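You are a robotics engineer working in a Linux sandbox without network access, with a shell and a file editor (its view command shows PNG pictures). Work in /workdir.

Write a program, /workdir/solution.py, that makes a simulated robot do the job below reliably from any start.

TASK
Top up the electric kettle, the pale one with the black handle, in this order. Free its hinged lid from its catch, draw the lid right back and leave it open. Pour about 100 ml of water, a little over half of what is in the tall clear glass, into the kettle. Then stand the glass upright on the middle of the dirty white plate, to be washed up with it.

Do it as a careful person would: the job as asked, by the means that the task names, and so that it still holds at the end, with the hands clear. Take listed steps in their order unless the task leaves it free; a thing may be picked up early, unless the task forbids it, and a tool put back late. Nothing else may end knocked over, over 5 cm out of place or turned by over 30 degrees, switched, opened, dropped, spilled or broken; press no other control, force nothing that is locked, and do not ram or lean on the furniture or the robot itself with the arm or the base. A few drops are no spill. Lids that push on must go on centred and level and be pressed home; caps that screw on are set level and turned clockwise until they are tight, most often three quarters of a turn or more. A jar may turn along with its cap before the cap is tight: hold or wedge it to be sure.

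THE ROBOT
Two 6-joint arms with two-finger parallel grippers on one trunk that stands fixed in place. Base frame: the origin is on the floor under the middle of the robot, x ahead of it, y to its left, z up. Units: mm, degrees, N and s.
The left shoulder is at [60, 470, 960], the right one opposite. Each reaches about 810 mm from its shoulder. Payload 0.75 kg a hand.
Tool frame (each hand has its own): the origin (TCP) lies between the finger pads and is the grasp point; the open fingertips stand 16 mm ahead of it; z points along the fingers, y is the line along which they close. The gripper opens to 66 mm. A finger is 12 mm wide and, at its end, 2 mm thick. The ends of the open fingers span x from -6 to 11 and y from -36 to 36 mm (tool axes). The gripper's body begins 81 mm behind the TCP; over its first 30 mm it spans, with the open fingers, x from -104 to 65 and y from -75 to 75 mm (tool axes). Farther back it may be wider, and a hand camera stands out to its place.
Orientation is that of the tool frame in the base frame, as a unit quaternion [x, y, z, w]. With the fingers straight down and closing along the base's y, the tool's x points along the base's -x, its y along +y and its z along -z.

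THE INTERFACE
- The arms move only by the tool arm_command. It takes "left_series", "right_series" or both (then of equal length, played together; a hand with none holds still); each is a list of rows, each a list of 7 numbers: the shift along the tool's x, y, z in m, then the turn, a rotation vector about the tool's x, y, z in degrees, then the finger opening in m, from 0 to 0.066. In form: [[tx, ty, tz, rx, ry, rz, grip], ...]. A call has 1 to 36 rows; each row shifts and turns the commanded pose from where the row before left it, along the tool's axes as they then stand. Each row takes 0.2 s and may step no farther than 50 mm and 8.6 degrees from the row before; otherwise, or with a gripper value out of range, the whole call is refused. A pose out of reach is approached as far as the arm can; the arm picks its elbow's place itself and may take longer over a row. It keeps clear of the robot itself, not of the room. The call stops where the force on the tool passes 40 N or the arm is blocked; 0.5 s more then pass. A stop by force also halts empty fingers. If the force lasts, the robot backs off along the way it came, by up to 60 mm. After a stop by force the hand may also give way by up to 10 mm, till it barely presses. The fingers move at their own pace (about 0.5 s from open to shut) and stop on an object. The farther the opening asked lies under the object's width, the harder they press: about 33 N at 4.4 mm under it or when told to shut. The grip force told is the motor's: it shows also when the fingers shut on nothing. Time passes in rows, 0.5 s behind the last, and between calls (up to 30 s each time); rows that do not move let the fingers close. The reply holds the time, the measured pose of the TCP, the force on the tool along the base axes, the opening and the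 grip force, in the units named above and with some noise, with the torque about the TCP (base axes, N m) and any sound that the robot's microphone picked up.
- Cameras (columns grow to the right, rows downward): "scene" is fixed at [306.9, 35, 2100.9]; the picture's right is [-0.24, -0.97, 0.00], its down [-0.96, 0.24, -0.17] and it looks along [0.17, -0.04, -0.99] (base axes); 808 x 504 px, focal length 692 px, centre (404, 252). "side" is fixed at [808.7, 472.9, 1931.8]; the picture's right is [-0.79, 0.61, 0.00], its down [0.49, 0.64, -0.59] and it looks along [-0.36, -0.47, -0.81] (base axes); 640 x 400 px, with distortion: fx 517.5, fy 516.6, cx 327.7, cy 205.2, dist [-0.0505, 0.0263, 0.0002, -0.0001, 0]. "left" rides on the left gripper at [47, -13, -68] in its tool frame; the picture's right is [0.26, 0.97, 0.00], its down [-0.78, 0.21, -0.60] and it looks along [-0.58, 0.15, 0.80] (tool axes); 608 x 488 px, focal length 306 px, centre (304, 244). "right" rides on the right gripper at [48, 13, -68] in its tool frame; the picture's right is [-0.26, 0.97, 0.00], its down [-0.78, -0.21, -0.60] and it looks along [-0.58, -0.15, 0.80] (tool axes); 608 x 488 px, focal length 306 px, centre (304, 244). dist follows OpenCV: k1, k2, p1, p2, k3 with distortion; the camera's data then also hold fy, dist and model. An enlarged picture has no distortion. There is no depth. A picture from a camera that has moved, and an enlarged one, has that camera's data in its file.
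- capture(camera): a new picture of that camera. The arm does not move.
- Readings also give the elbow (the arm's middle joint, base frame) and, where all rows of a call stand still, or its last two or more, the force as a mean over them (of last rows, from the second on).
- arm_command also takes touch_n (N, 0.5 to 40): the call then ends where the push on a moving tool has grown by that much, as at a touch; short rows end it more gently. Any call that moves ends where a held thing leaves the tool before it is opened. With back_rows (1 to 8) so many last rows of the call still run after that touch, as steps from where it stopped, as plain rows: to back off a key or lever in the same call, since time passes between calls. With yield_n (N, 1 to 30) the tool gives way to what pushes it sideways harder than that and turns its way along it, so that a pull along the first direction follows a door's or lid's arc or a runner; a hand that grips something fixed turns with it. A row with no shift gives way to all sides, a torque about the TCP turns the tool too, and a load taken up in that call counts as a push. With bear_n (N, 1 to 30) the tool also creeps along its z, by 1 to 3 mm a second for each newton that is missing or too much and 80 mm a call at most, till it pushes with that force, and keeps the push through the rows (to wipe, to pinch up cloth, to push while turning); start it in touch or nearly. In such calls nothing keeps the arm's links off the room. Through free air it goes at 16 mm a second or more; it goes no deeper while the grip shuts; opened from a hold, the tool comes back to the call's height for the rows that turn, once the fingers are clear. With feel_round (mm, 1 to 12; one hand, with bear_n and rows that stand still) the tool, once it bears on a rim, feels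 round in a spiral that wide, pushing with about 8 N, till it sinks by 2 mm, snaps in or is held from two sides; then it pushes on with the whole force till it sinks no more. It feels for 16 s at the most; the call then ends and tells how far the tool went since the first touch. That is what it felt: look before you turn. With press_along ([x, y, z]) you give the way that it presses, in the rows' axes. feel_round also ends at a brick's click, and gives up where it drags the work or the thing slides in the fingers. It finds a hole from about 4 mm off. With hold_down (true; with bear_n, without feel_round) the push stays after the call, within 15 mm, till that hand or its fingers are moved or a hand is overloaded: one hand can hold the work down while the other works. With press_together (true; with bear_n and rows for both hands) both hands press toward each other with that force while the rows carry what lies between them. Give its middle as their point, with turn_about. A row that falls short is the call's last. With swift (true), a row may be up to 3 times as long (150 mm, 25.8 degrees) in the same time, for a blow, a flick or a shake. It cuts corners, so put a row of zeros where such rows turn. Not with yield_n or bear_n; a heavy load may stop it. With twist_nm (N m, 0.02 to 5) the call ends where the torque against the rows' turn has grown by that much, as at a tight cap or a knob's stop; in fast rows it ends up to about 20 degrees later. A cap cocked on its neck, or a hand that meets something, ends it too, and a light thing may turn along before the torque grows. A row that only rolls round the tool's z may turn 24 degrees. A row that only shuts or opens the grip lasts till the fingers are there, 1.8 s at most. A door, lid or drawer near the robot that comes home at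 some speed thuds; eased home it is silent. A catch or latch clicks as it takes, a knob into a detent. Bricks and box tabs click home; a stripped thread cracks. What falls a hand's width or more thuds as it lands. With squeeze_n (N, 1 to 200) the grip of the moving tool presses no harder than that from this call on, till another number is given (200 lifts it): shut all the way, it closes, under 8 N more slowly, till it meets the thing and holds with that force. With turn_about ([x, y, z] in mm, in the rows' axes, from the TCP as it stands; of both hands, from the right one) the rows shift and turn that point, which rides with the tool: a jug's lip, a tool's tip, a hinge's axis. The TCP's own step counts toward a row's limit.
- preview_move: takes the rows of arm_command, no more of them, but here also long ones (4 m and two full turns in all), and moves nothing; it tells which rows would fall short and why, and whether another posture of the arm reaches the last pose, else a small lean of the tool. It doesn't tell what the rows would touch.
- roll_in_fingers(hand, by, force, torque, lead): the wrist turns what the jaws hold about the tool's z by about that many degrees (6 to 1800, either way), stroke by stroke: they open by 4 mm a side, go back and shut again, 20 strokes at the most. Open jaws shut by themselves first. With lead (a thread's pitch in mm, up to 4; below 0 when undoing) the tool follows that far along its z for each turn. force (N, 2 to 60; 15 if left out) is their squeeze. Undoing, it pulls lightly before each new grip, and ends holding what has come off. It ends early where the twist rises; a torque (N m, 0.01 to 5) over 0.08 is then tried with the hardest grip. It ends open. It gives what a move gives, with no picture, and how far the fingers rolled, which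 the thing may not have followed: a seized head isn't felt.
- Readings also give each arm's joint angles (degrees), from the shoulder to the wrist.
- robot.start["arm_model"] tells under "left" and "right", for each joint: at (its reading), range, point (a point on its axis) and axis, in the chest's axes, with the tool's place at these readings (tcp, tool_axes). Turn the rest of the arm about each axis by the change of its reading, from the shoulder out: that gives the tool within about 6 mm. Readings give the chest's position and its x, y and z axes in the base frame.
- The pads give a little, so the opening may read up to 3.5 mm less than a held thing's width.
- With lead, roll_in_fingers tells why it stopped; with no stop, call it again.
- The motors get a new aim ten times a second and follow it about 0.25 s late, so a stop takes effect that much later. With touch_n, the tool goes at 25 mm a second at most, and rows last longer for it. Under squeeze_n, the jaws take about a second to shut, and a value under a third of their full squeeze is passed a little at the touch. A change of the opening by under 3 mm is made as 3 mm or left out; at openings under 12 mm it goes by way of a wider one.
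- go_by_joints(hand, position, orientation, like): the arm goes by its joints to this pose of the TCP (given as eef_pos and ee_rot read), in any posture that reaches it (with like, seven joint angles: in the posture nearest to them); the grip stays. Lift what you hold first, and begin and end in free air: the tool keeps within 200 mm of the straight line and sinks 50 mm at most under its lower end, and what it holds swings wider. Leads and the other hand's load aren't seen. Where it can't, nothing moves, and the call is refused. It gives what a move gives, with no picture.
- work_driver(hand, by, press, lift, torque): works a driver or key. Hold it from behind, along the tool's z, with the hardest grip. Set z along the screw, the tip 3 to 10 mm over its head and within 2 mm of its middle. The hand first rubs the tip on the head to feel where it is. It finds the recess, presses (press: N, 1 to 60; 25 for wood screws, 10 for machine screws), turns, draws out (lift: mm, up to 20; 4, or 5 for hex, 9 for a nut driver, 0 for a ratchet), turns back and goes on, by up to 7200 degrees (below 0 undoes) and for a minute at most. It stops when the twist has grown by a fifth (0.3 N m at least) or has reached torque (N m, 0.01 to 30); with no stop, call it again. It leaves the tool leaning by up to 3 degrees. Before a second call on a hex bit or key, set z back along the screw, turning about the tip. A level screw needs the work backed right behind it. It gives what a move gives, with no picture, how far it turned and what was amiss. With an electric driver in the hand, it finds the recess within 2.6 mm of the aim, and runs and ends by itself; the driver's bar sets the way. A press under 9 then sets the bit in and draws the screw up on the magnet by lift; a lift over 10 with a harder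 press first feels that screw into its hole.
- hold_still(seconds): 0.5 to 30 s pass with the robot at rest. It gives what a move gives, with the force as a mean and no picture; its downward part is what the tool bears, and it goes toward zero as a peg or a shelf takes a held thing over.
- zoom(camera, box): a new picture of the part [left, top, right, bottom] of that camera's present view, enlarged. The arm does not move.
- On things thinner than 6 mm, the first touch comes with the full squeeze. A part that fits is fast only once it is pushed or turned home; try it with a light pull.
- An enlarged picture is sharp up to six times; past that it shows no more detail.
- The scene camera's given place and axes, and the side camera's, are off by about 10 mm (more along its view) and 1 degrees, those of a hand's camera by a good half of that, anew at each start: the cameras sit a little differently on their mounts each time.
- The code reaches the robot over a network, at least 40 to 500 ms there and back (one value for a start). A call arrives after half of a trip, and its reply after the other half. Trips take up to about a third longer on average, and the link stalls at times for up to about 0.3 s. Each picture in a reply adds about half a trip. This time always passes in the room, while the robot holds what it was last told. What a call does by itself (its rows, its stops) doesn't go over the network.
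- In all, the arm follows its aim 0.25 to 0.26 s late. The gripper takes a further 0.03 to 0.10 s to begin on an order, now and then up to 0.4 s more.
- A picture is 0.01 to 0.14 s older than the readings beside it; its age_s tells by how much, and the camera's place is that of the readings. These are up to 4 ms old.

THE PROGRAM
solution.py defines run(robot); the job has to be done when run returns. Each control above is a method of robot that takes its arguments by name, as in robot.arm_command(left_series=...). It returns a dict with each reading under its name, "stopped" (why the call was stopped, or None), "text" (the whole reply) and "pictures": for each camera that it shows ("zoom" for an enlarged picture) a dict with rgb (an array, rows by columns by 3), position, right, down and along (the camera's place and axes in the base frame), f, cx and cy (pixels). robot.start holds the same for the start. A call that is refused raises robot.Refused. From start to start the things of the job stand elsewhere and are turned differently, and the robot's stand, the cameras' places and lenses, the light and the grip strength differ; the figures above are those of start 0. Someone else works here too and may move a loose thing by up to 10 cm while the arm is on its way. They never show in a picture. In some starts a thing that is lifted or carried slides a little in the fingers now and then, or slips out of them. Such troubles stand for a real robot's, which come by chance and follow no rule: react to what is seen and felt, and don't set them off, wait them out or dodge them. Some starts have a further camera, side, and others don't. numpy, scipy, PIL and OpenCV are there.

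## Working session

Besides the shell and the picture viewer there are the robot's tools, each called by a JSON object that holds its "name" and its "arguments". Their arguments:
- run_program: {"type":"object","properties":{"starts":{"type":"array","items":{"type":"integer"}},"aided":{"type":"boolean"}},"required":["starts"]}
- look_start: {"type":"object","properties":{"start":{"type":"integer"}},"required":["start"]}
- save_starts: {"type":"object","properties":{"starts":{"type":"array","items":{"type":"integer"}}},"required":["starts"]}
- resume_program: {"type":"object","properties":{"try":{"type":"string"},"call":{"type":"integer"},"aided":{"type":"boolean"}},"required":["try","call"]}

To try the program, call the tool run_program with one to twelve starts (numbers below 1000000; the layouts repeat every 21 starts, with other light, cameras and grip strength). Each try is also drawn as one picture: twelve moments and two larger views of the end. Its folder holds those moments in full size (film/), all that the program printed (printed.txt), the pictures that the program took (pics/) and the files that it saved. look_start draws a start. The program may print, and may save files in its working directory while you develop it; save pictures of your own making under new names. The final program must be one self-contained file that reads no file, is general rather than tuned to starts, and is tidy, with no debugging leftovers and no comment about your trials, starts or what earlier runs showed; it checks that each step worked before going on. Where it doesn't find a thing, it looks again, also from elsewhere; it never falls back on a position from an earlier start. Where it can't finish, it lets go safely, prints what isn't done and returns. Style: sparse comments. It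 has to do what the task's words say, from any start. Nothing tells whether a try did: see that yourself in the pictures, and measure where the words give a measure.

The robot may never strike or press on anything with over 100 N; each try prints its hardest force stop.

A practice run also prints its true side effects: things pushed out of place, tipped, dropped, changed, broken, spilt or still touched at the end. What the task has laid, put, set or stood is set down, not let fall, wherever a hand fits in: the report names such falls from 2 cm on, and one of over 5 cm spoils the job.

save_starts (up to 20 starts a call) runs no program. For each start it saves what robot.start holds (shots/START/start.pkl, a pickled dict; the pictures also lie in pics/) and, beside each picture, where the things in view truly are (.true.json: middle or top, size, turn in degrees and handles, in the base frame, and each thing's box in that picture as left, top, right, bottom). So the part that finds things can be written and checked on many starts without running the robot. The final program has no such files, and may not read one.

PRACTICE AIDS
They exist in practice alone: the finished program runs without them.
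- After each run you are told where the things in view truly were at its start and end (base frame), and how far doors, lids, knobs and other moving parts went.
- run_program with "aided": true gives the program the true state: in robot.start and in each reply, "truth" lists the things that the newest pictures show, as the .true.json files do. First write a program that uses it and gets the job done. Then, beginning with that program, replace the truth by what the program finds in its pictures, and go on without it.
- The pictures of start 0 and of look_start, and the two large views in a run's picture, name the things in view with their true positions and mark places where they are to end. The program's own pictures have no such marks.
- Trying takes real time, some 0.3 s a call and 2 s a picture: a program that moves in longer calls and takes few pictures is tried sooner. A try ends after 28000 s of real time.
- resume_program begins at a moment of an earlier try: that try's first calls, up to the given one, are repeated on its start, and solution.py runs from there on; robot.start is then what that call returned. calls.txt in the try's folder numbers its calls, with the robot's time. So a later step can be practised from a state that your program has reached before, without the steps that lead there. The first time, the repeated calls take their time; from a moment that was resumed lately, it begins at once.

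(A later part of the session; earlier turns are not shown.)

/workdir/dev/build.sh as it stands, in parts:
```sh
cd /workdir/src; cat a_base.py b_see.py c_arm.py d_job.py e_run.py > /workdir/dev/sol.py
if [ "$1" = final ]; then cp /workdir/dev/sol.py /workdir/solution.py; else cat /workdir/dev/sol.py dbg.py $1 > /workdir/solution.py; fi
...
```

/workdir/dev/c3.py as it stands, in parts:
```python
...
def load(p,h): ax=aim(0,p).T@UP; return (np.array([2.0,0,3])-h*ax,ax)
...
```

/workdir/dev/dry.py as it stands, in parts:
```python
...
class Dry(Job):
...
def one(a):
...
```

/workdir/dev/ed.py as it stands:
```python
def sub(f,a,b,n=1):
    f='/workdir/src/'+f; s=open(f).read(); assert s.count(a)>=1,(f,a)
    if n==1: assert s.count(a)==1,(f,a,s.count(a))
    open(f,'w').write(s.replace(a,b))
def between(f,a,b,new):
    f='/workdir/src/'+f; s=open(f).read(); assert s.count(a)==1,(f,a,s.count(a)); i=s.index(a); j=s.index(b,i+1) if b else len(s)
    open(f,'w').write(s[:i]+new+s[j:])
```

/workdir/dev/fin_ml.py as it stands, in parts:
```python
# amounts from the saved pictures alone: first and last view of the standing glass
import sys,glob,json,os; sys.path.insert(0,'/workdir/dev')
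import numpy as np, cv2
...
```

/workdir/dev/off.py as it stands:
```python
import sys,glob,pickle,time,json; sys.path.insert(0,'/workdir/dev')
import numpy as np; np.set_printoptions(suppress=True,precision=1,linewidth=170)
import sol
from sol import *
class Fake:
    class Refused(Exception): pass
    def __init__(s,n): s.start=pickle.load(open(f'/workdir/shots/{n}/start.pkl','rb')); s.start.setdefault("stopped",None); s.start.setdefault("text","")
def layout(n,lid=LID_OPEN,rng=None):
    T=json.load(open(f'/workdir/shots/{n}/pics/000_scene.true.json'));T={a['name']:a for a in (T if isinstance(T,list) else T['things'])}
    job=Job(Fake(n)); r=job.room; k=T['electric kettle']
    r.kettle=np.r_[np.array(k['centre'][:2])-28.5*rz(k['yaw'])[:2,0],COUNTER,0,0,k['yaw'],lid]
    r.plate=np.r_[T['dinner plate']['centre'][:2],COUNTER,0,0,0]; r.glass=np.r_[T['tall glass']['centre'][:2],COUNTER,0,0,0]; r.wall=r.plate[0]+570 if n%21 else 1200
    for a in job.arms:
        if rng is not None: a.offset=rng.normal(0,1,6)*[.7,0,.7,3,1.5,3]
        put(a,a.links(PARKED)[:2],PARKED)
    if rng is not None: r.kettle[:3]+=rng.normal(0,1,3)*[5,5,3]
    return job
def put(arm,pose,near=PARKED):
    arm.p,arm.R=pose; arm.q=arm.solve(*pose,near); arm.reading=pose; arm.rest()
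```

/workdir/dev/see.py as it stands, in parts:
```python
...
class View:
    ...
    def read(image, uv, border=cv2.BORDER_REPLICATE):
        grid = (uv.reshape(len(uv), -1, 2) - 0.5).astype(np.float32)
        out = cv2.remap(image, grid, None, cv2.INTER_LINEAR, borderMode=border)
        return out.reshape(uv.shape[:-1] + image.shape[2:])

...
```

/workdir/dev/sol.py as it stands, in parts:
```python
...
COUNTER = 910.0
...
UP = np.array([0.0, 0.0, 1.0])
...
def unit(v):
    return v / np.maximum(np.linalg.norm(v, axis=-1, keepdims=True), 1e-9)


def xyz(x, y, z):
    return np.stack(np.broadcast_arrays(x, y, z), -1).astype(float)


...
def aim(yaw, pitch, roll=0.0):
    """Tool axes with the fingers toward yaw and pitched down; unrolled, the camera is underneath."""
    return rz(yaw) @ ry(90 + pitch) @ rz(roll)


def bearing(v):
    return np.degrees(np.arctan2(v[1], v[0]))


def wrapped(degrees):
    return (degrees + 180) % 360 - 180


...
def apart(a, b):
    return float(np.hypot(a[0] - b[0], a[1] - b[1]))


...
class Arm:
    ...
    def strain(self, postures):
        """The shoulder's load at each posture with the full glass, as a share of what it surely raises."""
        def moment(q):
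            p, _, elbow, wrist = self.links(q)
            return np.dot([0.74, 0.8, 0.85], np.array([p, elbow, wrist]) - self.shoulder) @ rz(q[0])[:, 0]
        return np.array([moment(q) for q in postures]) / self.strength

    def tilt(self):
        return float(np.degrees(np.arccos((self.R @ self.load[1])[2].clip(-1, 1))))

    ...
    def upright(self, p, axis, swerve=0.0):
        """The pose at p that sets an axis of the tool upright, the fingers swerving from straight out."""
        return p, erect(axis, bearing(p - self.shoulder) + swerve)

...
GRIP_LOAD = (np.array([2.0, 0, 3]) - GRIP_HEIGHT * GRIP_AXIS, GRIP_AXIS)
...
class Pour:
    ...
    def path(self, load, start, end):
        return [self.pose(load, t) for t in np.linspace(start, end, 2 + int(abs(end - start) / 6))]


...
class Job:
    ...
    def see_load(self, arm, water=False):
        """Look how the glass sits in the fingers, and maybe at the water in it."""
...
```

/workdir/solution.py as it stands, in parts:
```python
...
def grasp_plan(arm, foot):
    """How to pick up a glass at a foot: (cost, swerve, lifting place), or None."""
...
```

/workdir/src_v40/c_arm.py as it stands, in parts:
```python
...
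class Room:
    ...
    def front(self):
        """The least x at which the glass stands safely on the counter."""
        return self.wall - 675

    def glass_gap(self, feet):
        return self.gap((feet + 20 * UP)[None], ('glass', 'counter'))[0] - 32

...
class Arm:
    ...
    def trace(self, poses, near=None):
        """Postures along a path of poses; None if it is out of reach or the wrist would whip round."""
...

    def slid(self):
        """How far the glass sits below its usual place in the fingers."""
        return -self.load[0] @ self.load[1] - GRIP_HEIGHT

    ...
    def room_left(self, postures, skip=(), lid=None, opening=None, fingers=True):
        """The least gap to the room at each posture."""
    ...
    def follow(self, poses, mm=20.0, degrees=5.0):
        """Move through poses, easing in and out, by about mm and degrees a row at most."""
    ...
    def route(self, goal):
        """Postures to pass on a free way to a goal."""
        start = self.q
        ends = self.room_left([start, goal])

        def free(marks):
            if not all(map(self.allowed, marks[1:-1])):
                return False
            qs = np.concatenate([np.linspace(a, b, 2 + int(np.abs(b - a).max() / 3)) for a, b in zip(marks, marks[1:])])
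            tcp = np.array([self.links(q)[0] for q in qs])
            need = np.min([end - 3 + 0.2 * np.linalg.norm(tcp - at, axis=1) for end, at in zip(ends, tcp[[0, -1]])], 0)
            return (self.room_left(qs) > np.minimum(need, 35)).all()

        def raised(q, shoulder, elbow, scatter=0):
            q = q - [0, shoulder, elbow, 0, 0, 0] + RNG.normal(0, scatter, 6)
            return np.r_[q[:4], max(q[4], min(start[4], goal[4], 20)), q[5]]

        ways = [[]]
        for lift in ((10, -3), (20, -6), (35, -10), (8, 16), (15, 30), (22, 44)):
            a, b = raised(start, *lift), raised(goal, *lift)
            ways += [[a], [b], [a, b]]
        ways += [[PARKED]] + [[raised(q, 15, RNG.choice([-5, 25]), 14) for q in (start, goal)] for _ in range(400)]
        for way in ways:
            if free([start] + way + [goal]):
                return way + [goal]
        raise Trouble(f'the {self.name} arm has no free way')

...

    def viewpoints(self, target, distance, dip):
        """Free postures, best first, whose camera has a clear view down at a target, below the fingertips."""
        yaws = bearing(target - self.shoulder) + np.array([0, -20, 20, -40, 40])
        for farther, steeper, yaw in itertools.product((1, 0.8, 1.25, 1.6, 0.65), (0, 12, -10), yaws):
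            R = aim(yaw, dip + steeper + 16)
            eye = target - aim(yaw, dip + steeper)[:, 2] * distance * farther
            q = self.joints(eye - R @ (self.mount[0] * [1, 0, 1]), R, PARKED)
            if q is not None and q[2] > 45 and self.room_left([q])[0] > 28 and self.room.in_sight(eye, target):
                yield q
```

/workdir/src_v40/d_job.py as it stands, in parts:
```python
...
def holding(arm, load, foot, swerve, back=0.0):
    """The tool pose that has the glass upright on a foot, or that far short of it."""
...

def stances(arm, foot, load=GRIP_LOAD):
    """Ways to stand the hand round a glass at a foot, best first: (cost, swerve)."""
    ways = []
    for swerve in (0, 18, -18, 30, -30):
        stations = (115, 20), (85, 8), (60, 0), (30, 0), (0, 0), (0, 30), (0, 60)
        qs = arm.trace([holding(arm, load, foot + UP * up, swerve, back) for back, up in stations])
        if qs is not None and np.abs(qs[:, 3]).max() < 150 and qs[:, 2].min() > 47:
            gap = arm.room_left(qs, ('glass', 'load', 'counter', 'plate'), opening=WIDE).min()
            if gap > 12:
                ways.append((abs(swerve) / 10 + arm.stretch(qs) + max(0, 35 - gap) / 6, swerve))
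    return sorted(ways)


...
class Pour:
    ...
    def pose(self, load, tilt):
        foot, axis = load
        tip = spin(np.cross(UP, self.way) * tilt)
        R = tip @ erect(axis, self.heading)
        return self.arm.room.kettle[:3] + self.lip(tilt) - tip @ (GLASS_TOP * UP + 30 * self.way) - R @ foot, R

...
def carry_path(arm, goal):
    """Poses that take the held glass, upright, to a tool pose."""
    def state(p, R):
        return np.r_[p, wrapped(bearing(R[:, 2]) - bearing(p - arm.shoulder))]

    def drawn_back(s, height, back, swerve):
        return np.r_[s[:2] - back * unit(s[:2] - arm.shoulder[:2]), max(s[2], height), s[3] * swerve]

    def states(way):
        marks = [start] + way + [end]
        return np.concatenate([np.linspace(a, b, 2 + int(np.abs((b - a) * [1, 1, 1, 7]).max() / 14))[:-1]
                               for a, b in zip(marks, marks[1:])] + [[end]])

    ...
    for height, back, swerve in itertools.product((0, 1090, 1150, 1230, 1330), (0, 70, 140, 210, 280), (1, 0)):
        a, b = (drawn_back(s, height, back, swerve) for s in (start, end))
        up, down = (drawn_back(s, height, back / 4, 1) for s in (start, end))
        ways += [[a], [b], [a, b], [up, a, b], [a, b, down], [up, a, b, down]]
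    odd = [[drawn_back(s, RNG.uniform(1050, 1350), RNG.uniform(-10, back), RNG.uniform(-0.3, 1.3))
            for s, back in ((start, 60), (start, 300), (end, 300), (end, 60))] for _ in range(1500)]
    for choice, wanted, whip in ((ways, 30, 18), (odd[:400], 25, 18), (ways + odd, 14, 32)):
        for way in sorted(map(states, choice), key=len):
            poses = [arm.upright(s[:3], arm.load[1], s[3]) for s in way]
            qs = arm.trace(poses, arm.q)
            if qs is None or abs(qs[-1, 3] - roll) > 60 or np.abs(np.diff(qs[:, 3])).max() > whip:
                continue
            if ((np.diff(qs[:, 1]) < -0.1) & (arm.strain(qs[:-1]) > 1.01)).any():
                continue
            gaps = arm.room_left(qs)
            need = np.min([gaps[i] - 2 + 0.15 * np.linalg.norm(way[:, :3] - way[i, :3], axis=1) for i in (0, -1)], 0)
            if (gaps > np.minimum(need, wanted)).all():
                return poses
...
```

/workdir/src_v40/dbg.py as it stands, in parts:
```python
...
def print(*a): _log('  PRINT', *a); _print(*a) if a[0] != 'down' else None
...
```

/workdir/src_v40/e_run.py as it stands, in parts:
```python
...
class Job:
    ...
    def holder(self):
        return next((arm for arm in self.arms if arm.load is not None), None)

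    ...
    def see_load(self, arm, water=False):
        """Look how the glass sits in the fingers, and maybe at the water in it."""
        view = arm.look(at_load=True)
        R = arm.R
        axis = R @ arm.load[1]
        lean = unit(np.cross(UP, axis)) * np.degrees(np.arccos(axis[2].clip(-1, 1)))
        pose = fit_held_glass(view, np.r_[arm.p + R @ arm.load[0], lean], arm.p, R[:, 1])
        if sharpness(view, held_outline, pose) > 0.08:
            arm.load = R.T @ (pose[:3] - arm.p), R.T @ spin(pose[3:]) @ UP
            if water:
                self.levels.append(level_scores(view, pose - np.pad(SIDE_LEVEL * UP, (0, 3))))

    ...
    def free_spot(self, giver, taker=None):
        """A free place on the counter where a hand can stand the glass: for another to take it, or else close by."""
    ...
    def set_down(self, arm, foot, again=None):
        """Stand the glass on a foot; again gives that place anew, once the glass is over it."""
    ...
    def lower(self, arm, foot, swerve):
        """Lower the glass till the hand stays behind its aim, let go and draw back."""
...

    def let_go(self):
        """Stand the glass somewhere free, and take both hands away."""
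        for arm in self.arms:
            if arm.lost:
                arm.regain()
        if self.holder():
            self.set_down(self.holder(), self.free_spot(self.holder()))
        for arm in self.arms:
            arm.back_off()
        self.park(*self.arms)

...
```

View /workdir/pics/z.png

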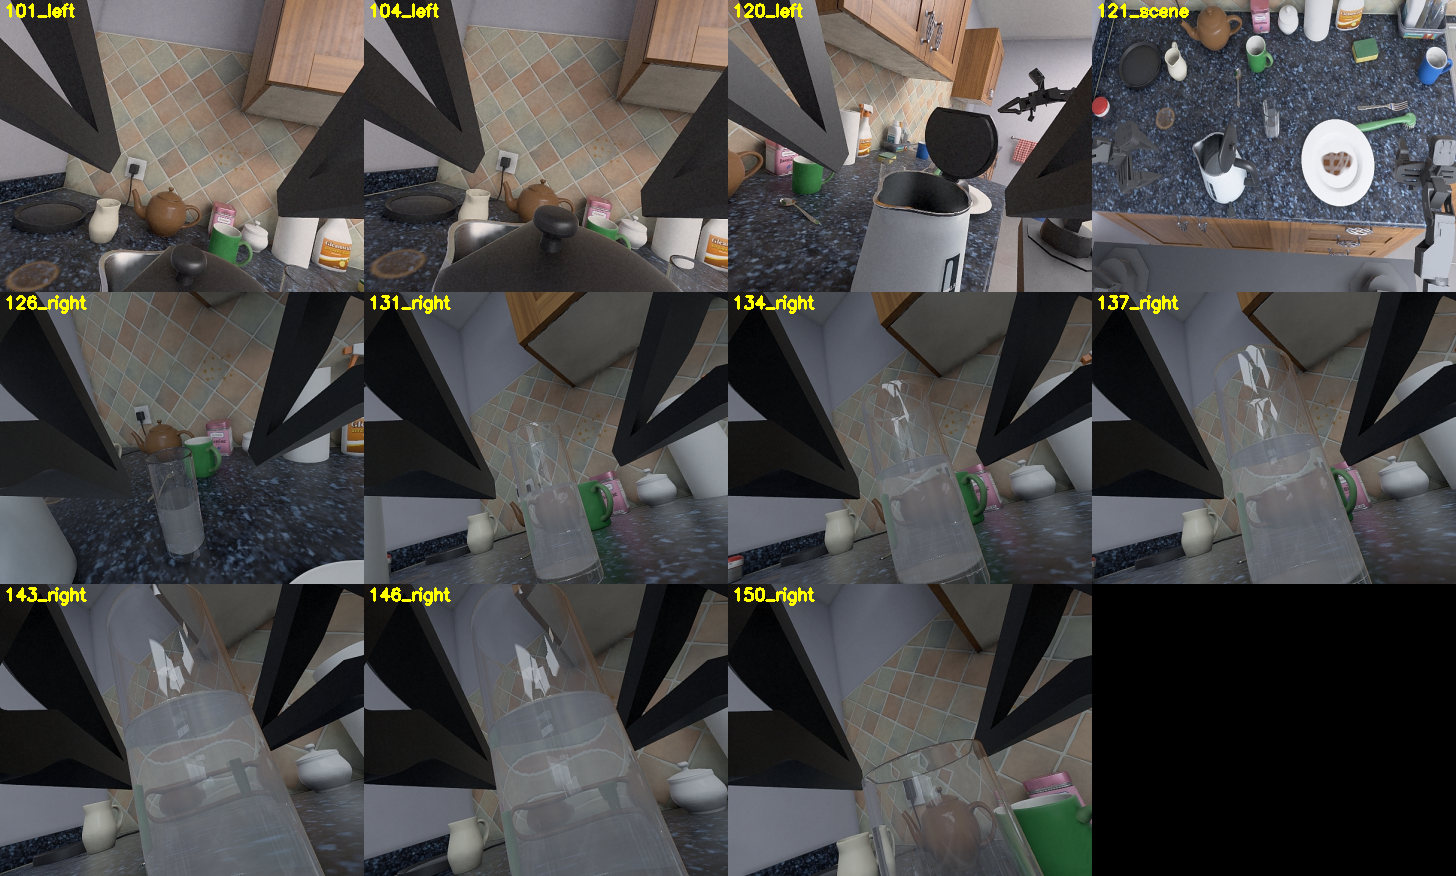

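```bash
cd /workdir; cat dev/dry.py
```

```text
"""kinematic dry run: python3 dry.py seed moved(0/1) reps [layouts]"""
from off import *
import traceback
from multiprocessing import Pool
def send(self,poses,**o):
    for p,R in poses:
        self.q=self.solve(p,R,self.q); self.goal=p,R; self.p,self.R=p,R
        if not self.allowed(self.q): self.bad=getattr(self,'bad',0)+1
    self.opening=self.grip if self.grip else self.pinch
Arm.send=send; Arm.settle=lambda s,w=3:None; Arm.pinch=61
Arm.look=lambda s,**k:None
class Dry(Job):
    def see_kettle(s,arm,anew):
        if anew: s.park(*s.arms)
        for _ in s.views_round(arm,s.room.kettle,150,270,32): return
        raise Trouble('no kettle view')
    def see_glass(s,arm):
        for _ in s.views_round(arm,s.room.glass,70,280,33):
            s.room.glass=np.r_[s.room.glass[:2]+s.rng.normal(0,2,2),COUNTER+2,0,0,0]; return
        raise Trouble('no glass view')
    def see_load(s,arm,water=False):
        h=71+abs(s.rng.normal(0,2)); ax=aim(0,14+s.rng.normal(0,1)+3*(s.tipped>0)*s.piv,s.rng.normal(0,.4)).T@UP
        arm.load=(np.array([2.,0,3])+s.rng.normal(0,1,3)-h*ax,ax)
    def kettle_stays(s): return True
    def lid_stays_open(s): return s.room.kettle[6]>70
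    def plate_from_above(s): return None
    def water_seen(s,e,d): return 177 if not s.tipped else e
    def swing_lid(s,arm,*a,**k):
        arm.pinch=22; sol.fit_kettle=lambda v,n,r:n
        r=Job.swing_lid(s,arm,*a,**k); arm.pinch=61; s.room.kettle[6]=82+s.rng.normal(1,1.5); return r
    def let_go(s): s.ev.append('LETGO'); Job.let_go(s)
    def lower(s,arm,foot,swerve):
        load=arm.load; arm.load,s.room.held,s.room.glass=None,False,np.r_[foot,0,0,0]; arm.set_grip(WIDE)
        arm.follow([holding(arm,load,foot+25*UP,swerve,115)]); s.ev.append('down'+arm.name[0])
sol.sharpness=lambda *a:1; sol.find_glass=lambda v,n,r,f:n
_init=Trouble.__init__
def one(a):
    n,seed,moved=a; rng=np.random.default_rng([n,seed]); job=layout(n,0,rng); job.__class__=Dry; job.rng=rng; job.ev=[]; job.piv=rng.choice([0,0,1,2.5]); r=job.room; what=''
    for arm in job.arms: arm.lost=False
    if moved:
        what=rng.choice(['glass','glass','kettle','plate']); thing=getattr(r,what); old=thing.copy()
        for _ in range(500):
            t=rng.uniform(0,6.28); thing[:2]=old[:2]+rng.uniform(40,100)*np.array([np.cos(t),np.sin(t)])
            ring_=r.plate[:3]+ring(134,20,4).reshape(-1,3)
            if r.glass_gap(r.glass[None,:3])[0]>15 and r.kettle_gap(ring_[None]).min()>10 and r.wall-700+{'glass':32,'kettle':80,'plate':110}[what]<thing[0]<r.wall-330 and thing[1]<520: break
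        what+=str((thing-old)[:2].round())
    def init(s,*m):
        _init(s,*m); f=traceback.extract_stack()
        if not any(x.name in('views_round','pourer') for x in f): job.ev.append('['+m[0]+']')
    Trouble.__init__=init
    t=time.time(); res=job.work()
    return n,seed,what,res,job.ev,time.time()-t,[getattr(a,'bad',0) for a in job.arms]
if __name__=='__main__':
    seed,moved,reps=map(int,sys.argv[1:4]); Ls=list(map(int,sys.argv[4:])) or range(21)
    tot=fail=tr=0
    with Pool(2) as P:
        for n,s,what,res,ev,t,bad in P.imap(one,[(n,seed+k,moved) for n in Ls for k in range(reps)]):
            tot+=1; fail+=bool(res); tr+='LETGO' in ev
            if res or any(e[0]=='[' for e in ev) or any(bad): print(n,s,what,'FAIL' if res else 'ok',' '.join(ev)[:230],f'{t:.0f}s',bad,flush=True)
    print(tot,'runs',fail,'failed',tr,'with trouble')
```

```bash
cd /workdir; python3 dev/fin_ml.py 042 2>&1 | tail -14
```

```text
start1125 before 259 (s0.14) after 76 (s0.27) poured 183
start1126 before 176 (s0.32) after 88 (s0.26) poured 88
start1127 before 177 (s0.28) after 78 (s0.28) poured 100
start1128 before 177 (s0.32) after 74 (s0.25) poured 103
start1129 before 178 (s0.28) after 241 (s0.27) poured -63
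start1130 before 176 (s0.30) after 71 (s0.26) poured 105
start1131 before 175 (s0.34) after 72 (s0.27) poured 103
start1132 before 175 (s0.27) after 69 (s0.25) poured 106
start1133 before 177 (s0.29) after 67 (s0.26) poured 110
start1134 before 177 (s0.30) after 72 (s0.26) poured 105
start1135 before 182 (s0.27) after 79 (s0.24) poured 103
start1136 before 175 (s0.26) after 83 (s0.27) poured 92
```

```bash
cd /workdir; python3 - <<'E'
import sys; sys.path.insert(0,'/workdir/dev')
from ed import *
s=open('dev/dry.py').read()
a=s.index("    def see_load("); b=s.index("    def kettle_stays")
s=s[:a]+'''    def see_load(s,arm,water=False):
        if arm.load is GRIP_LOAD: s.slid=0; s.lean=0
        foot=arm.p+arm.R@arm.load[0]
        if SLIP and s.slips<3 and arm.load is not GRIP_LOAD and s.rng.random()<SLIP:
            s.slips+=1; d=s.rng.choice([20,35,50,70,85]); floor=COUNTER+6*(apart(foot,s.room.plate)<100)
            d=max(0,min(d,foot[2]-floor,88-s.slid)); s.slid+=d; s.lean=s.rng.normal(0,7)*(d>25); s.ev.append(f'<{d:.0f}>')
        h=71+s.slid+abs(s.rng.normal(0,2)); ax=aim(0,14+s.lean+s.rng.normal(0,1)+3*(s.tipped>0)*s.piv,s.rng.normal(0,.4)).T@UP
        arm.load=(np.array([2.,0,3])+s.rng.normal(0,1,3)-h*ax,ax)
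'''+s[b:]
s=s.replace("class Dry(Job):","import os; SLIP=float(os.environ.get('SLIP',0))\nclass Dry(Job):\n    slips=0")
s=s.replace("if res or any(e[0]=='[' for e in ev) or any(bad):","if res or any(e[0]=='[' and not (SLIP and ('slid' in e)) for e in ev) or any(bad):").replace("[:230]","[:330]")
open('dev/dry.py','w').write(s)
E
cd dev; cp ../solution.py sol.py; time SLIP=0.12 timeout 560 python3 dry.py 1 0 2 2>&1 | tail -25
```

```text
17 2  FAIL downr <35> [the glass slides in the fingers] LETGO [the left arm has no free way with the glass] LETGO [the left arm has no free way with the glass] LETGO [the left arm has no free way with the glass] LETGO [the left arm has no free way with the glass] LETGO [the left arm has no free way with the glass] LETGO [the left arm has n 44s [17, 0]
real	9m20.014s
user	0m0.624s
sys	0m0.104s
```

```bash
cd /workdir; pkill -f dry.py; python3 - <<'E'
import sys; sys.path.insert(0,'/workdir/dev')
from ed import *
sub('d_job.py','''def stances(arm, foot, load=GRIP_LOAD):''','''def stances(arm, foot, load=GRIP_LOAD, swerves=(0, 18, -18, 30, -30)):''')
sub('d_job.py','''    for swerve in (0, 18, -18, 30, -30):
        stations''','''    for swerve in swerves:
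        stations''')
sub('d_job.py','''    """Poses that take the held glass, upright, to a tool pose."""
    def state(p, R):
        return np.r_[p, wrapped(bearing(R[:, 2]) - bearing(p - arm.shoulder))]
''','''    """Poses that take the held glass, upright, to a tool pose; where it hangs low it is raised first."""
    def state(p, R):
        return np.r_[p, arm.swerve(p, R)]
''')
sub('d_job.py','''        marks = [start] + way + [end]
''','''        marks = lift + [start] + way + [end]
''')
sub('d_job.py','''    ways = [[]]
    for height, back, swerve''','''    low, lift = COUNTER + 50 - arm.foot()[2], []
    if low > 25:
        lift, start = [start], start + [0, 0, low, 0]
    ways = [[]]
    for height, back, swerve''')
sub('c_arm.py','''    def slid(self):''','''    def foot(self):
        return self.p + self.R @ self.load[0]

    def slid(self):''')
sub('c_arm.py','''    def viewpoints(self''','''    def swerve(self, p, R):
        return wrapped(bearing(R[:, 2]) - bearing(p - self.shoulder))

    def viewpoints(self''')
sub('e_run.py','np.r_[arm.p + R @ arm.load[0], lean]','np.r_[arm.foot(), lean]')
sub('e_run.py','''    def let_go(self):''','''    def way_down(self, arm):
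        """Where the counter right below the held glass is free: that place and the hand's swerve, else None."""
        if arm.load is None or arm.lost:
            return None
        foot, swerve = xyz(*arm.foot()[:2], COUNTER), arm.swerve(*arm.goal)
        if foot[0] < self.room.front() - 10 or self.room.glass_gap(foot[None])[0] < 5:
            return None
        qs = arm.trace([holding(arm, arm.load, place, swerve) for place in np.linspace(arm.foot(), foot, 12)], arm.q)
        clear = qs is not None and arm.room_left(qs, ('load', 'counter', 'plate')).min() > 5
        return (foot, swerve) if clear and stances(arm, foot, arm.load, [swerve]) else None

    def put_aside(self, arm):
        """Stand the glass at a free spot, or right below where it has slid far or cannot be carried there."""
        if arm.slid() < 45 or not self.way_down(arm):
            try:
                return self.set_down(arm, self.free_spot(arm))
            except Trouble:
                if not self.way_down(arm):
                    raise
        foot, swerve = self.way_down(arm)
        arm.follow([holding(arm, arm.load, foot + min(arm.foot()[2] - COUNTER, 10) * UP, swerve)], 10, 3)
        self.lower(arm, foot, swerve)

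    def let_go(self):''')
sub('e_run.py','''            self.set_down(self.holder(), self.free_spot(self.holder()))
''','''            self.put_aside(self.holder())
''')
E
sh dev/build.sh final; cd dev; (SLIP=0.12 OMP_NUM_THREADS=1 OPENBLAS_NUM_THREADS=1 timeout 1500 python3 dry.py 1 0 2 > dry_s1.txt 2>&1 &); sleep 570; cat dry_s1.txt
```

```text
17 2  FAIL downr <35> [the glass slides in the fingers] LETGO [the left arm has no free way with the glass] LETGO [the left arm has no free way with the glass] LETGO [the left arm has no free way with the glass] LETGO [the left arm has no free way with the glass] LETGO [the left arm has no free way with the glass] LETGO [the left arm has n 45s [17, 0]
42 runs 1 failed 29 with trouble
```

```bash
cd /workdir/dev; cat > d17.py <<'E'
import os; os.environ['SLIP']='0.12'
import dry; from dry import *
np.set_printoptions(suppress=True,precision=1,linewidth=160)
pa=Job.put_aside
def pa2(s,arm):
    print('put_aside',arm.name,arm.q,'foot',arm.foot(),'slid',round(arm.slid()),'tilt',arm.tilt(),'kettle',s.room.kettle,'strain',arm.strain([arm.q]),'gap',arm.room_left([arm.q]),'down',s.way_down(arm),'bad',getattr(arm,'bad',0),'front',s.room.front(),'swerve',arm.swerve(*arm.goal),flush=True)
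    s.n=getattr(s,'n',0)+1
    if s.n>1: raise SystemExit
    return pa(s,arm)
Job.put_aside=pa2
f=Arm.follow
def f2(s,*a,**k):
    b=getattr(s,'bad',0); f(s,*a,**k)
    if getattr(s,'bad',0)>b: print('bad in',traceback.extract_stack()[-2].name,s.q,s.offset)
Arm.follow=f2
print(one((int(sys.argv[1]),int(sys.argv[2]),0)))
E
timeout 500 python3 d17.py 17 2
```

```text
put_aside left [-47.3 -10.7  98.  -12.9  17.6  12.9] foot [ 372.   107.3 1122.3] slid 41 tilt 11.165008341229003 kettle [532.2 216.9 911.9   0.    0.  -50.   86.1] strain [0.6] gap [97.2] down None bad 0 front 425.0 swerve -2.4434453963506257
bad in carry [ -49.    -0.9  110.3 -173.    16.2  173.8] [ 1.3  0.  -0.   1.4 -1.6 -0.7]
bad in carry [ -50.3   12.8  109.1 -180.    28.5 -179.6] [ 1.3  0.  -0.   1.4 -1.6 -0.7]
put_aside left [ -50.3   12.8  109.1 -180.    28.5 -179.6] foot [430.3  25.2 957.7] slid 43 tilt 1.407704853071601 kettle [532.2 216.9 911.9   0.    0.  -50.   86.1] strain [0.8] gap [45.9] down None bad 17 front 425.0 swerve 0.0
```

```bash
cd /workdir; python3 - <<'E'
import sys; sys.path.insert(0,'/workdir/dev')
from ed import *
sub('d_job.py','''            poses = [arm.upright(s[:3], arm.load[1], s[3]) for s in way]
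''','''            axes = unit(np.linspace(arm.goal[1].T @ UP, arm.load[1], len(way)))
            poses = [arm.upright(s[:3], axis, s[3]) for s, axis in zip(way, axes)]
''')
sub('e_run.py','''        qs = arm.trace([holding(arm, arm.load, place, swerve) for place in np.linspace(arm.foot(), foot, 12)], arm.q)
''','''        path = [holding(arm, arm.load, place, swerve) for place in np.linspace(arm.foot(), foot, 12)]
        qs = arm.trace([arm.goal] + path, arm.q)
''')
E
sh dev/build.sh final; cd dev; (SLIP=0.15 OMP_NUM_THREADS=1 OPENBLAS_NUM_THREADS=1 timeout 2400 python3 dry.py 1 0 6 > dry_s2.txt 2>&1; echo end >> dry_s2.txt) 
```

```text
Still running in the background as job /tmp/bash_jobs.1000/95f8ca4cd2a8 (pid 14945).
```

```bash
cat /workdir/dev/dry_s2.txt
```

```text
2 6  FAIL <35> <20> [the glass slides in the fingers] LETGO downl [the left hand cannot get at the glass] LETGO [the left hand cannot get at the glass] LETGO [the left hand cannot get at the glass] LETGO [the left hand cannot get at the glass] LETGO [the left hand cannot get at the glass] LETGO [the left hand cannot get at the glass] LETG 49s [0, 0]
```

```bash
cat /workdir/dev/dry_s2.txt | cut -c1-260; cd /workdir/dev; sed -i "s/'0.12'/sys.argv[3]/; s/^import os;/import os,sys;/; s/if s.n>1: raise SystemExit/pass/" d17.py; cat >> d17.py <<'E'
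E
timeout 400 python3 d17.py 2 6 0.15 | cut -c1-400 | head -5
```

```text
2 6  FAIL <35> <20> [the glass slides in the fingers] LETGO downl [the left hand cannot get at the glass] LETGO [the left hand cannot get at the glass] LETGO [the left hand cannot get at the glass] LETGO [the left hand cannot get at the glass] LETGO [the left 
put_aside left [  2.3  10.6  76.5 -67.1  45.8  71.9] foot [ 618.3  362.8 1081.1] slid 62 tilt 2.2598147447456474 kettle [ 520.4  263.9  914.4    0.     0.  -141.    84.2] strain [0.8] gap [27.8] down (array([618.3, 362.8, 910. ]), np.float64(-29.531621011194403)) bad 0 front 425.0 swerve -29.531621011194403
(2, 6, '', 'the left hand cannot get at the glass', ['<35>', '<20>', '[the glass slides in the fingers]', 'LETGO', 'downl', '[the left hand cannot get at the glass]', 'LETGO', '[the left hand cannot get at the glass]', 'LETGO', '[the left hand cannot get at the glass]', 'LETGO', '[the left hand cannot get at the glass]', 'LETGO', '[the left hand cannot get at the glass]', 'LETGO', '[the left hand 
```

```bash
cd /workdir; cat dev/dry_s2.txt | cut -c1-200; pkill -f dry.py; python3 - <<'E'
import sys; sys.path.insert(0,'/workdir/dev')
from ed import *
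sub('e_run.py','''        if foot[0] < self.room.front() - 10 or self.room''','''        if not -10 < foot[0] - self.room.front() < 255 or self.room''')
sub('e_run.py','''        if arm.slid() < 45 or not self.way_down(arm):
''','''        way = self.way_down(arm)
        if not (arm.slid() > 45 and way and grasp_plan(arm, way[0])):
''')
E
sh dev/build.sh final; sed -n '/def way_down/,/def lid_stays/p' solution.py
```

```text
2 6  FAIL <35> <20> [the glass slides in the fingers] LETGO downl [the left hand cannot get at the glass] LETGO [the left hand cannot get at the glass] LETGO [the left hand cannot get at the glass] LE
18 4  ok [the right hand cannot pour] LETGO downr <20> [the glass slides in the fingers] LETGO downl <85> [the glass has slid to its rim] LETGO downl <35> downr downr 67s [0, 0]
18 5  ok <35> <53> [the glass slides in the fingers] LETGO downr [the right hand cannot pour] LETGO downr <20> [the glass slides in the fingers] LETGO downl downl downr 95s [0, 0]
    def way_down(self, arm):
        """Where the counter right below the held glass is free: that place and the hand's swerve, else None."""
        if arm.load is None or arm.lost:
            return None
        foot, swerve = xyz(*arm.foot()[:2], COUNTER), arm.swerve(*arm.goal)
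        if not -10 < foot[0] - self.room.front() < 255 or self.room.glass_gap(foot[None])[0] < 5:
            return None
        path = [holding(arm, arm.load, place, swerve) for place in np.linspace(arm.foot(), foot, 12)]
        qs = arm.trace([arm.goal] + path, arm.q)
        clear = qs is not None and arm.room_left(qs, ('load', 'counter', 'plate')).min() > 5
        return (foot, swerve) if clear and stances(arm, foot, arm.load, [swerve]) else None

    def put_aside(self, arm):
        """Stand the glass at a free spot, or right below where it has slid far or cannot be carried there."""
        way = self.way_down(arm)
        if not (arm.slid() > 45 and way and grasp_plan(arm, way[0])):
            try:
                return self.set_down(arm, self.free_spot(arm))
            except Trouble:
                if not self.way_down(arm):
                    raise
        foot, swerve = self.way_down(arm)
        arm.follow([holding(arm, arm.load, foot + min(arm.foot()[2] - COUNTER, 10) * UP, swerve)], 10, 3)
        self.lower(arm, foot, swerve)

    def let_go(self):
        """Stand the glass somewhere free, and take both hands away."""
        for arm in self.arms:
            if arm.lost:
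                arm.regain()
        if self.holder():
            self.put_aside(self.holder())
        for arm in self.arms:
            arm.back_off()
        self.park(*self.arms)

    def lid_stays_open(self):
```

```bash
cd /workdir; cat /tmp/bash_jobs.1000/95f8ca4cd2a8/stdout | tail -30; ps aux | grep -E "dry|d17" | head; ls; wc -l src/*.py solution.py
```

```text
agent    15557  0.0  0.0   4320  2680 ?        S    19:16   0:00 grep -E dry|d17
__pycache__
dev
pics
runs
shots
solution.py
src
src_v18
src_v21
src_v28
src_v30
src_v31
src_v32
src_v34
src_v35
src_v38
src_v40
start0
tab.py
   126 src/a_base.py
   461 src/b_see.py
   459 src/c_arm.py
   197 src/d_job.py
   113 src/dbg.py
   533 src/e_run.py
  1776 solution.py
  3665 total
```

```bash
cd /workdir; cat src/d_job.py
```

```text
# ---------------------------------------------------------------- ways to open the lid

def placed(kettle, path):
    """Tool poses for rows (point of the kettle, tool axes there, point of the tool, lid angle)."""
    F = rz(kettle[5])
    return [(kettle[:3] + F @ (at - R @ point), F @ R) for at, R, point, _ in path]


def knob_path(yaw, pitch, slip):
    """Way in, swing and way out when the knob is pinched; it may pivot between the pads by slip."""
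    pad = np.array([3.0, 0, 6])
    arc = [(swing(KNOB[None, None], [a])[0, 0], ry(a) @ aim(yaw, pitch) @ ry(slip * a / LID_OPEN), pad, a)
           for a in np.linspace(0, LID_OPEN + 5, 14)]
    (first, R0, _, _), (last, R1, _, _) = arc[0], arc[-1]
    return ([(first - R0[:, 2] * back + UP * up, R0, pad, 0) for back, up in ((70, 22), (35, 8), (15, 1))], arc,
            [(last - R1[:, 2] * back, R1, pad, LID_OPEN) for back in (15, 35, 60)])


def hook_path(yaw, pitch, roll):
    """Way in, swing and way out when the lower finger lifts the lid's edge from the spout."""
    tip = np.array([3.5, -np.sign(roll) * WIDE / 2, 16])
    R0 = aim(yaw, pitch, roll)
    way_in = [(xyz(-33, 0, 182) - back * aim(yaw, pitch - 11)[:, 2] + UP * up, R0, tip, 0)
              for back, up in ((70, 32), (38, 6), (19, 0))]
    arc = [(HINGE + ry(a) @ xyz(-r, 0, -under), aim(yaw, np.interp(a, [0, 8, 60], [pitch, pitch, 14]), roll), tip, a)
           for a, r, under in ((0, 91.5, 17), (5, 88, 14), (10, 84, 13), (18, 80, 11), (26, 78, 6), (35, 76, 3),
                               (45, 76, 3), (55, 76, 3), (65, 76, 3), (75, 76, 3), (LID_OPEN + 3, 76, 3))]
    last, R1 = arc[-1][:2]
    return way_in, arc, [(last - R1[:, 2] * back, R1, tip, LID_OPEN) for back in (15, 35, 60)]


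def lid_plans(arms, kettle):
    """Ways to open the lid, best first: (cost, arm, whether it pinches, path)."""
    plans = []
    for arm in arms:
        straight = bearing(kettle[:3] - arm.shoulder) - kettle[5]
        ways = [(abs(slip) / 12 + abs(swerve) / 40 + abs(pitch - 35) / 20, True, (straight + swerve, pitch, slip))
                for swerve in range(-72, 73, 8) for pitch in (25, 35, 45, 55) for slip in (0, -20, 20, -40, 40, 60)]
        ways += [(4 + abs(yaw) / 10 + abs(pitch - 50) / 8, False, (yaw, pitch, roll))
                 for yaw in range(-24, 25, 8) for pitch in (44, 50) for roll in (-90, 90)]
        for cost, pinch, numbers in sorted(ways, key=lambda way: way[0]):
            if len(plans) > 5 and cost > sorted(plan[0] for plan in plans)[5]:
                break
            parts = (knob_path if pinch else hook_path)(*numbers)
            path = sum(parts, [])
            qs = arm.trace(placed(kettle, path))
            if qs is None:
                continue
            lids = np.array([row[3] for row in path])
            gap = arm.room_left(qs, lid=lids, fingers=False).min()
            touch = min(arm.room_left(qs, lid=lids, opening=o).min() for o in (24, 50)) if pinch else 0
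            if gap > 6 and touch > -0.5:
                whip, bend = np.abs(np.diff(qs[:, 3])).max(), np.abs(qs[:, 4]).min()
                cost += arm.stretch(qs) + max(0, 20 - gap) / 5 + max(0, whip - 14) / 4 + max(0, 16 - bend) / 3
                plans.append((cost, arm, pinch, parts))
    return sorted(plans, key=lambda plan: plan[0])


# ---------------------------------------------------------------- ways with the glass

GRIP_AXIS = aim(0, GRIP_PITCH).T @ UP
GRIP_LOAD = (np.array([2.0, 0, 3]) - GRIP_HEIGHT * GRIP_AXIS, GRIP_AXIS)


def holding(arm, load, foot, swerve, back=0.0):
    """The tool pose that has the glass upright on a foot, or that far short of it."""
    p = foot
    for _ in range(3):
        R = arm.upright(p, load[1], swerve)[1]
        p = foot - R @ load[0] - back * unit(np.cross(R[:, 1], UP)) * np.sign(np.cross(R[:, 1], UP) @ R[:, 2])
    return arm.upright(p, load[1], swerve)


def stances(arm, foot, load=GRIP_LOAD, swerves=(0, 18, -18, 30, -30)):
    """Ways to stand the hand round a glass at a foot, best first: (cost, swerve)."""
    ways = []
    for swerve in swerves:
        stations = (115, 20), (85, 8), (60, 0), (30, 0), (0, 0), (0, 30), (0, 60)
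        qs = arm.trace([holding(arm, load, foot + UP * up, swerve, back) for back, up in stations])
        if qs is not None and np.abs(qs[:, 3]).max() < 150 and qs[:, 2].min() > 47:
            gap = arm.room_left(qs, ('glass', 'load', 'counter', 'plate'), opening=WIDE).min()
            if gap > 12:
                ways.append((abs(swerve) / 10 + arm.stretch(qs) + max(0, 35 - gap) / 6, swerve))
    return sorted(ways)


def lifting_place(arm, foot, swerve):
    """Where the glass can be lifted: too far out it is first slid nearer. None where nothing is free for that."""
    slides = sorted(itertools.product(range(0, 150, 10), (0, 20, -20, 40, -40, 55, -55, 70, -70)))
    for length, askew in slides:
        way = np.linspace(foot, foot + length * rz(bearing(arm.shoulder - foot) + askew)[:, 0], 5)
        if arm.strain([arm.usual(*holding(arm, GRIP_LOAD, way[-1], swerve))])[0] > 1:
            continue
        qs = arm.trace([holding(arm, GRIP_LOAD, place, swerve) for place in way])
        if qs is not None and (not length or way[-1, 0] > arm.room.front()):
            for_hand = arm.room_left(qs, ('glass', 'load', 'counter', 'plate')).min()
            for_glass = arm.room.glass_gap(way)
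            if for_hand > 12 and for_glass.min() > min(22, for_glass[0] - 1):
                return way[-1]
    return None


def grasp_plan(arm, foot):
    """How to pick up a glass at a foot: (cost, swerve, lifting place), or None."""
    for cost, swerve in stances(arm, foot):
        place = lifting_place(arm, foot, swerve)
        if place is not None:
            return cost + apart(place, foot) / 30, swerve, place
    return None


class Pour:
    """A way of tipping the glass over the kettle's mouth; its lip may be higher, nearer the spout or short."""

    def __init__(self, arm, heading, toward, higher, aside, short):
        self.arm, self.heading, self.way = arm, heading, rz(toward)[:, 0]
        self.higher, self.aside, self.short = higher, aside, short

    def lip(self, tilt):
        """Where the glass's lip is, from the kettle's foot."""
        marks = [0, 15, 30, 50, 62, 75]
        short = np.interp(tilt, marks, [125, 102, 76, 40, 22, 14]) + self.short * min(1, tilt / 50)
        height = RIM + self.higher + np.interp(tilt, marks, [50, 56, 58, 54, 48, 36])
        return height * UP - self.aside * rz(self.arm.room.kettle[5])[:, 0] - short * self.way

    def pose(self, load, tilt):
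        foot, axis = load
        tip = spin(np.cross(UP, self.way) * tilt)
        R = tip @ erect(axis, self.heading)
        return self.arm.room.kettle[:3] + self.lip(tilt) - tip @ (GLASS_TOP * UP + 30 * self.way) - R @ foot, R

    def path(self, load, start, end):
        return [self.pose(load, t) for t in np.linspace(start, end, 2 + int(abs(end - start) / 6))]


def pour_plans(arm, load):
    """Ways for an arm to pour, best first: (cost, pour)."""
    straight, plans, before = bearing(arm.room.kettle[:3] - arm.shoulder), [], arm.load
    ways = [(abs(swerve) / 60 + abs(skew) / 40 + higher / 12 + (aside - 6) / 8 + short / 9,
             Pour(arm, straight + swerve, straight + swerve + side * (90 - skew), higher, aside, short))
            for swerve in range(-72, 73, 12) for side in (1, -1) for skew in (-15, 0, 15, 30, 42, 54, 66)
            for higher in (0, 14, 28) for aside, short in ((6, 0), (15, 0), (24, 0), (6, 9), (15, 9), (6, 16))]
    arm.load = load
    for cost, pour in sorted(ways, key=lambda way: way[0]):
        if len(plans) > 2 and cost > min(plan[0] for plan in plans):
            break
        qs = arm.trace(pour.path(load, 0, 84)) if np.hypot(*pour.lip(84)[:2]) < 35 else None
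        if qs is None or np.abs(qs[:, 4]).min() < 9 or arm.strain(qs).max() > 1.005:
            continue
        gap = arm.room_left(qs, ('glass',), opening=61).min()
        if gap > 7:
            whip = np.abs(np.diff(qs[:, 3])).max()
            plans.append((cost + arm.stretch(qs) + max(0, 21 - gap) / 2.5 + max(0, whip - 12) / 4, pour))
    arm.load = before
    return sorted(plans, key=lambda plan: plan[0])


def carry_path(arm, goal):
    """Poses that take the held glass, upright, to a tool pose; where it hangs low it is raised first."""
    def state(p, R):
        return np.r_[p, arm.swerve(p, R)]

    def drawn_back(s, height, back, swerve):
        return np.r_[s[:2] - back * unit(s[:2] - arm.shoulder[:2]), max(s[2], height), s[3] * swerve]

    def states(way):
        marks = lift + [start] + way + [end]
        return np.concatenate([np.linspace(a, b, 2 + int(np.abs((b - a) * [1, 1, 1, 7]).max() / 14))[:-1]
                               for a, b in zip(marks, marks[1:])] + [[end]])

    start, end, roll = state(*arm.goal), state(*goal), arm.usual(*goal)[3]
    low, lift = COUNTER + 50 - arm.foot()[2], []
    if low > 25:
        lift, start = [start], start + [0, 0, low, 0]
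    ways = [[]]
    for height, back, swerve in itertools.product((0, 1090, 1150, 1230, 1330), (0, 70, 140, 210, 280), (1, 0)):
        a, b = (drawn_back(s, height, back, swerve) for s in (start, end))
        up, down = (drawn_back(s, height, back / 4, 1) for s in (start, end))
        ways += [[a], [b], [a, b], [up, a, b], [a, b, down], [up, a, b, down]]
    odd = [[drawn_back(s, RNG.uniform(1050, 1350), RNG.uniform(-10, back), RNG.uniform(-0.3, 1.3))
            for s, back in ((start, 60), (start, 300), (end, 300), (end, 60))] for _ in range(1500)]
    for choice, wanted, whip in ((ways, 30, 18), (odd[:400], 25, 18), (ways + odd, 14, 32)):
        for way in sorted(map(states, choice), key=len):
            axes = unit(np.linspace(arm.goal[1].T @ UP, arm.load[1], len(way)))
            poses = [arm.upright(s[:3], axis, s[3]) for s, axis in zip(way, axes)]
            qs = arm.trace(poses, arm.q)
            if qs is None or abs(qs[-1, 3] - roll) > 60 or np.abs(np.diff(qs[:, 3])).max() > whip:
                continue
            if ((np.diff(qs[:, 1]) < -0.1) & (arm.strain(qs[:-1]) > 1.01)).any():
                continue
            gaps = arm.room_left(qs)
            need = np.min([gaps[i] - 2 + 0.15 * np.linalg.norm(way[:, :3] - way[i, :3], axis=1) for i in (0, -1)], 0)
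            if (gaps > np.minimum(need, wanted)).all():
                return poses
    raise Trouble(f'the {arm.name} arm has no free way with the glass')
```

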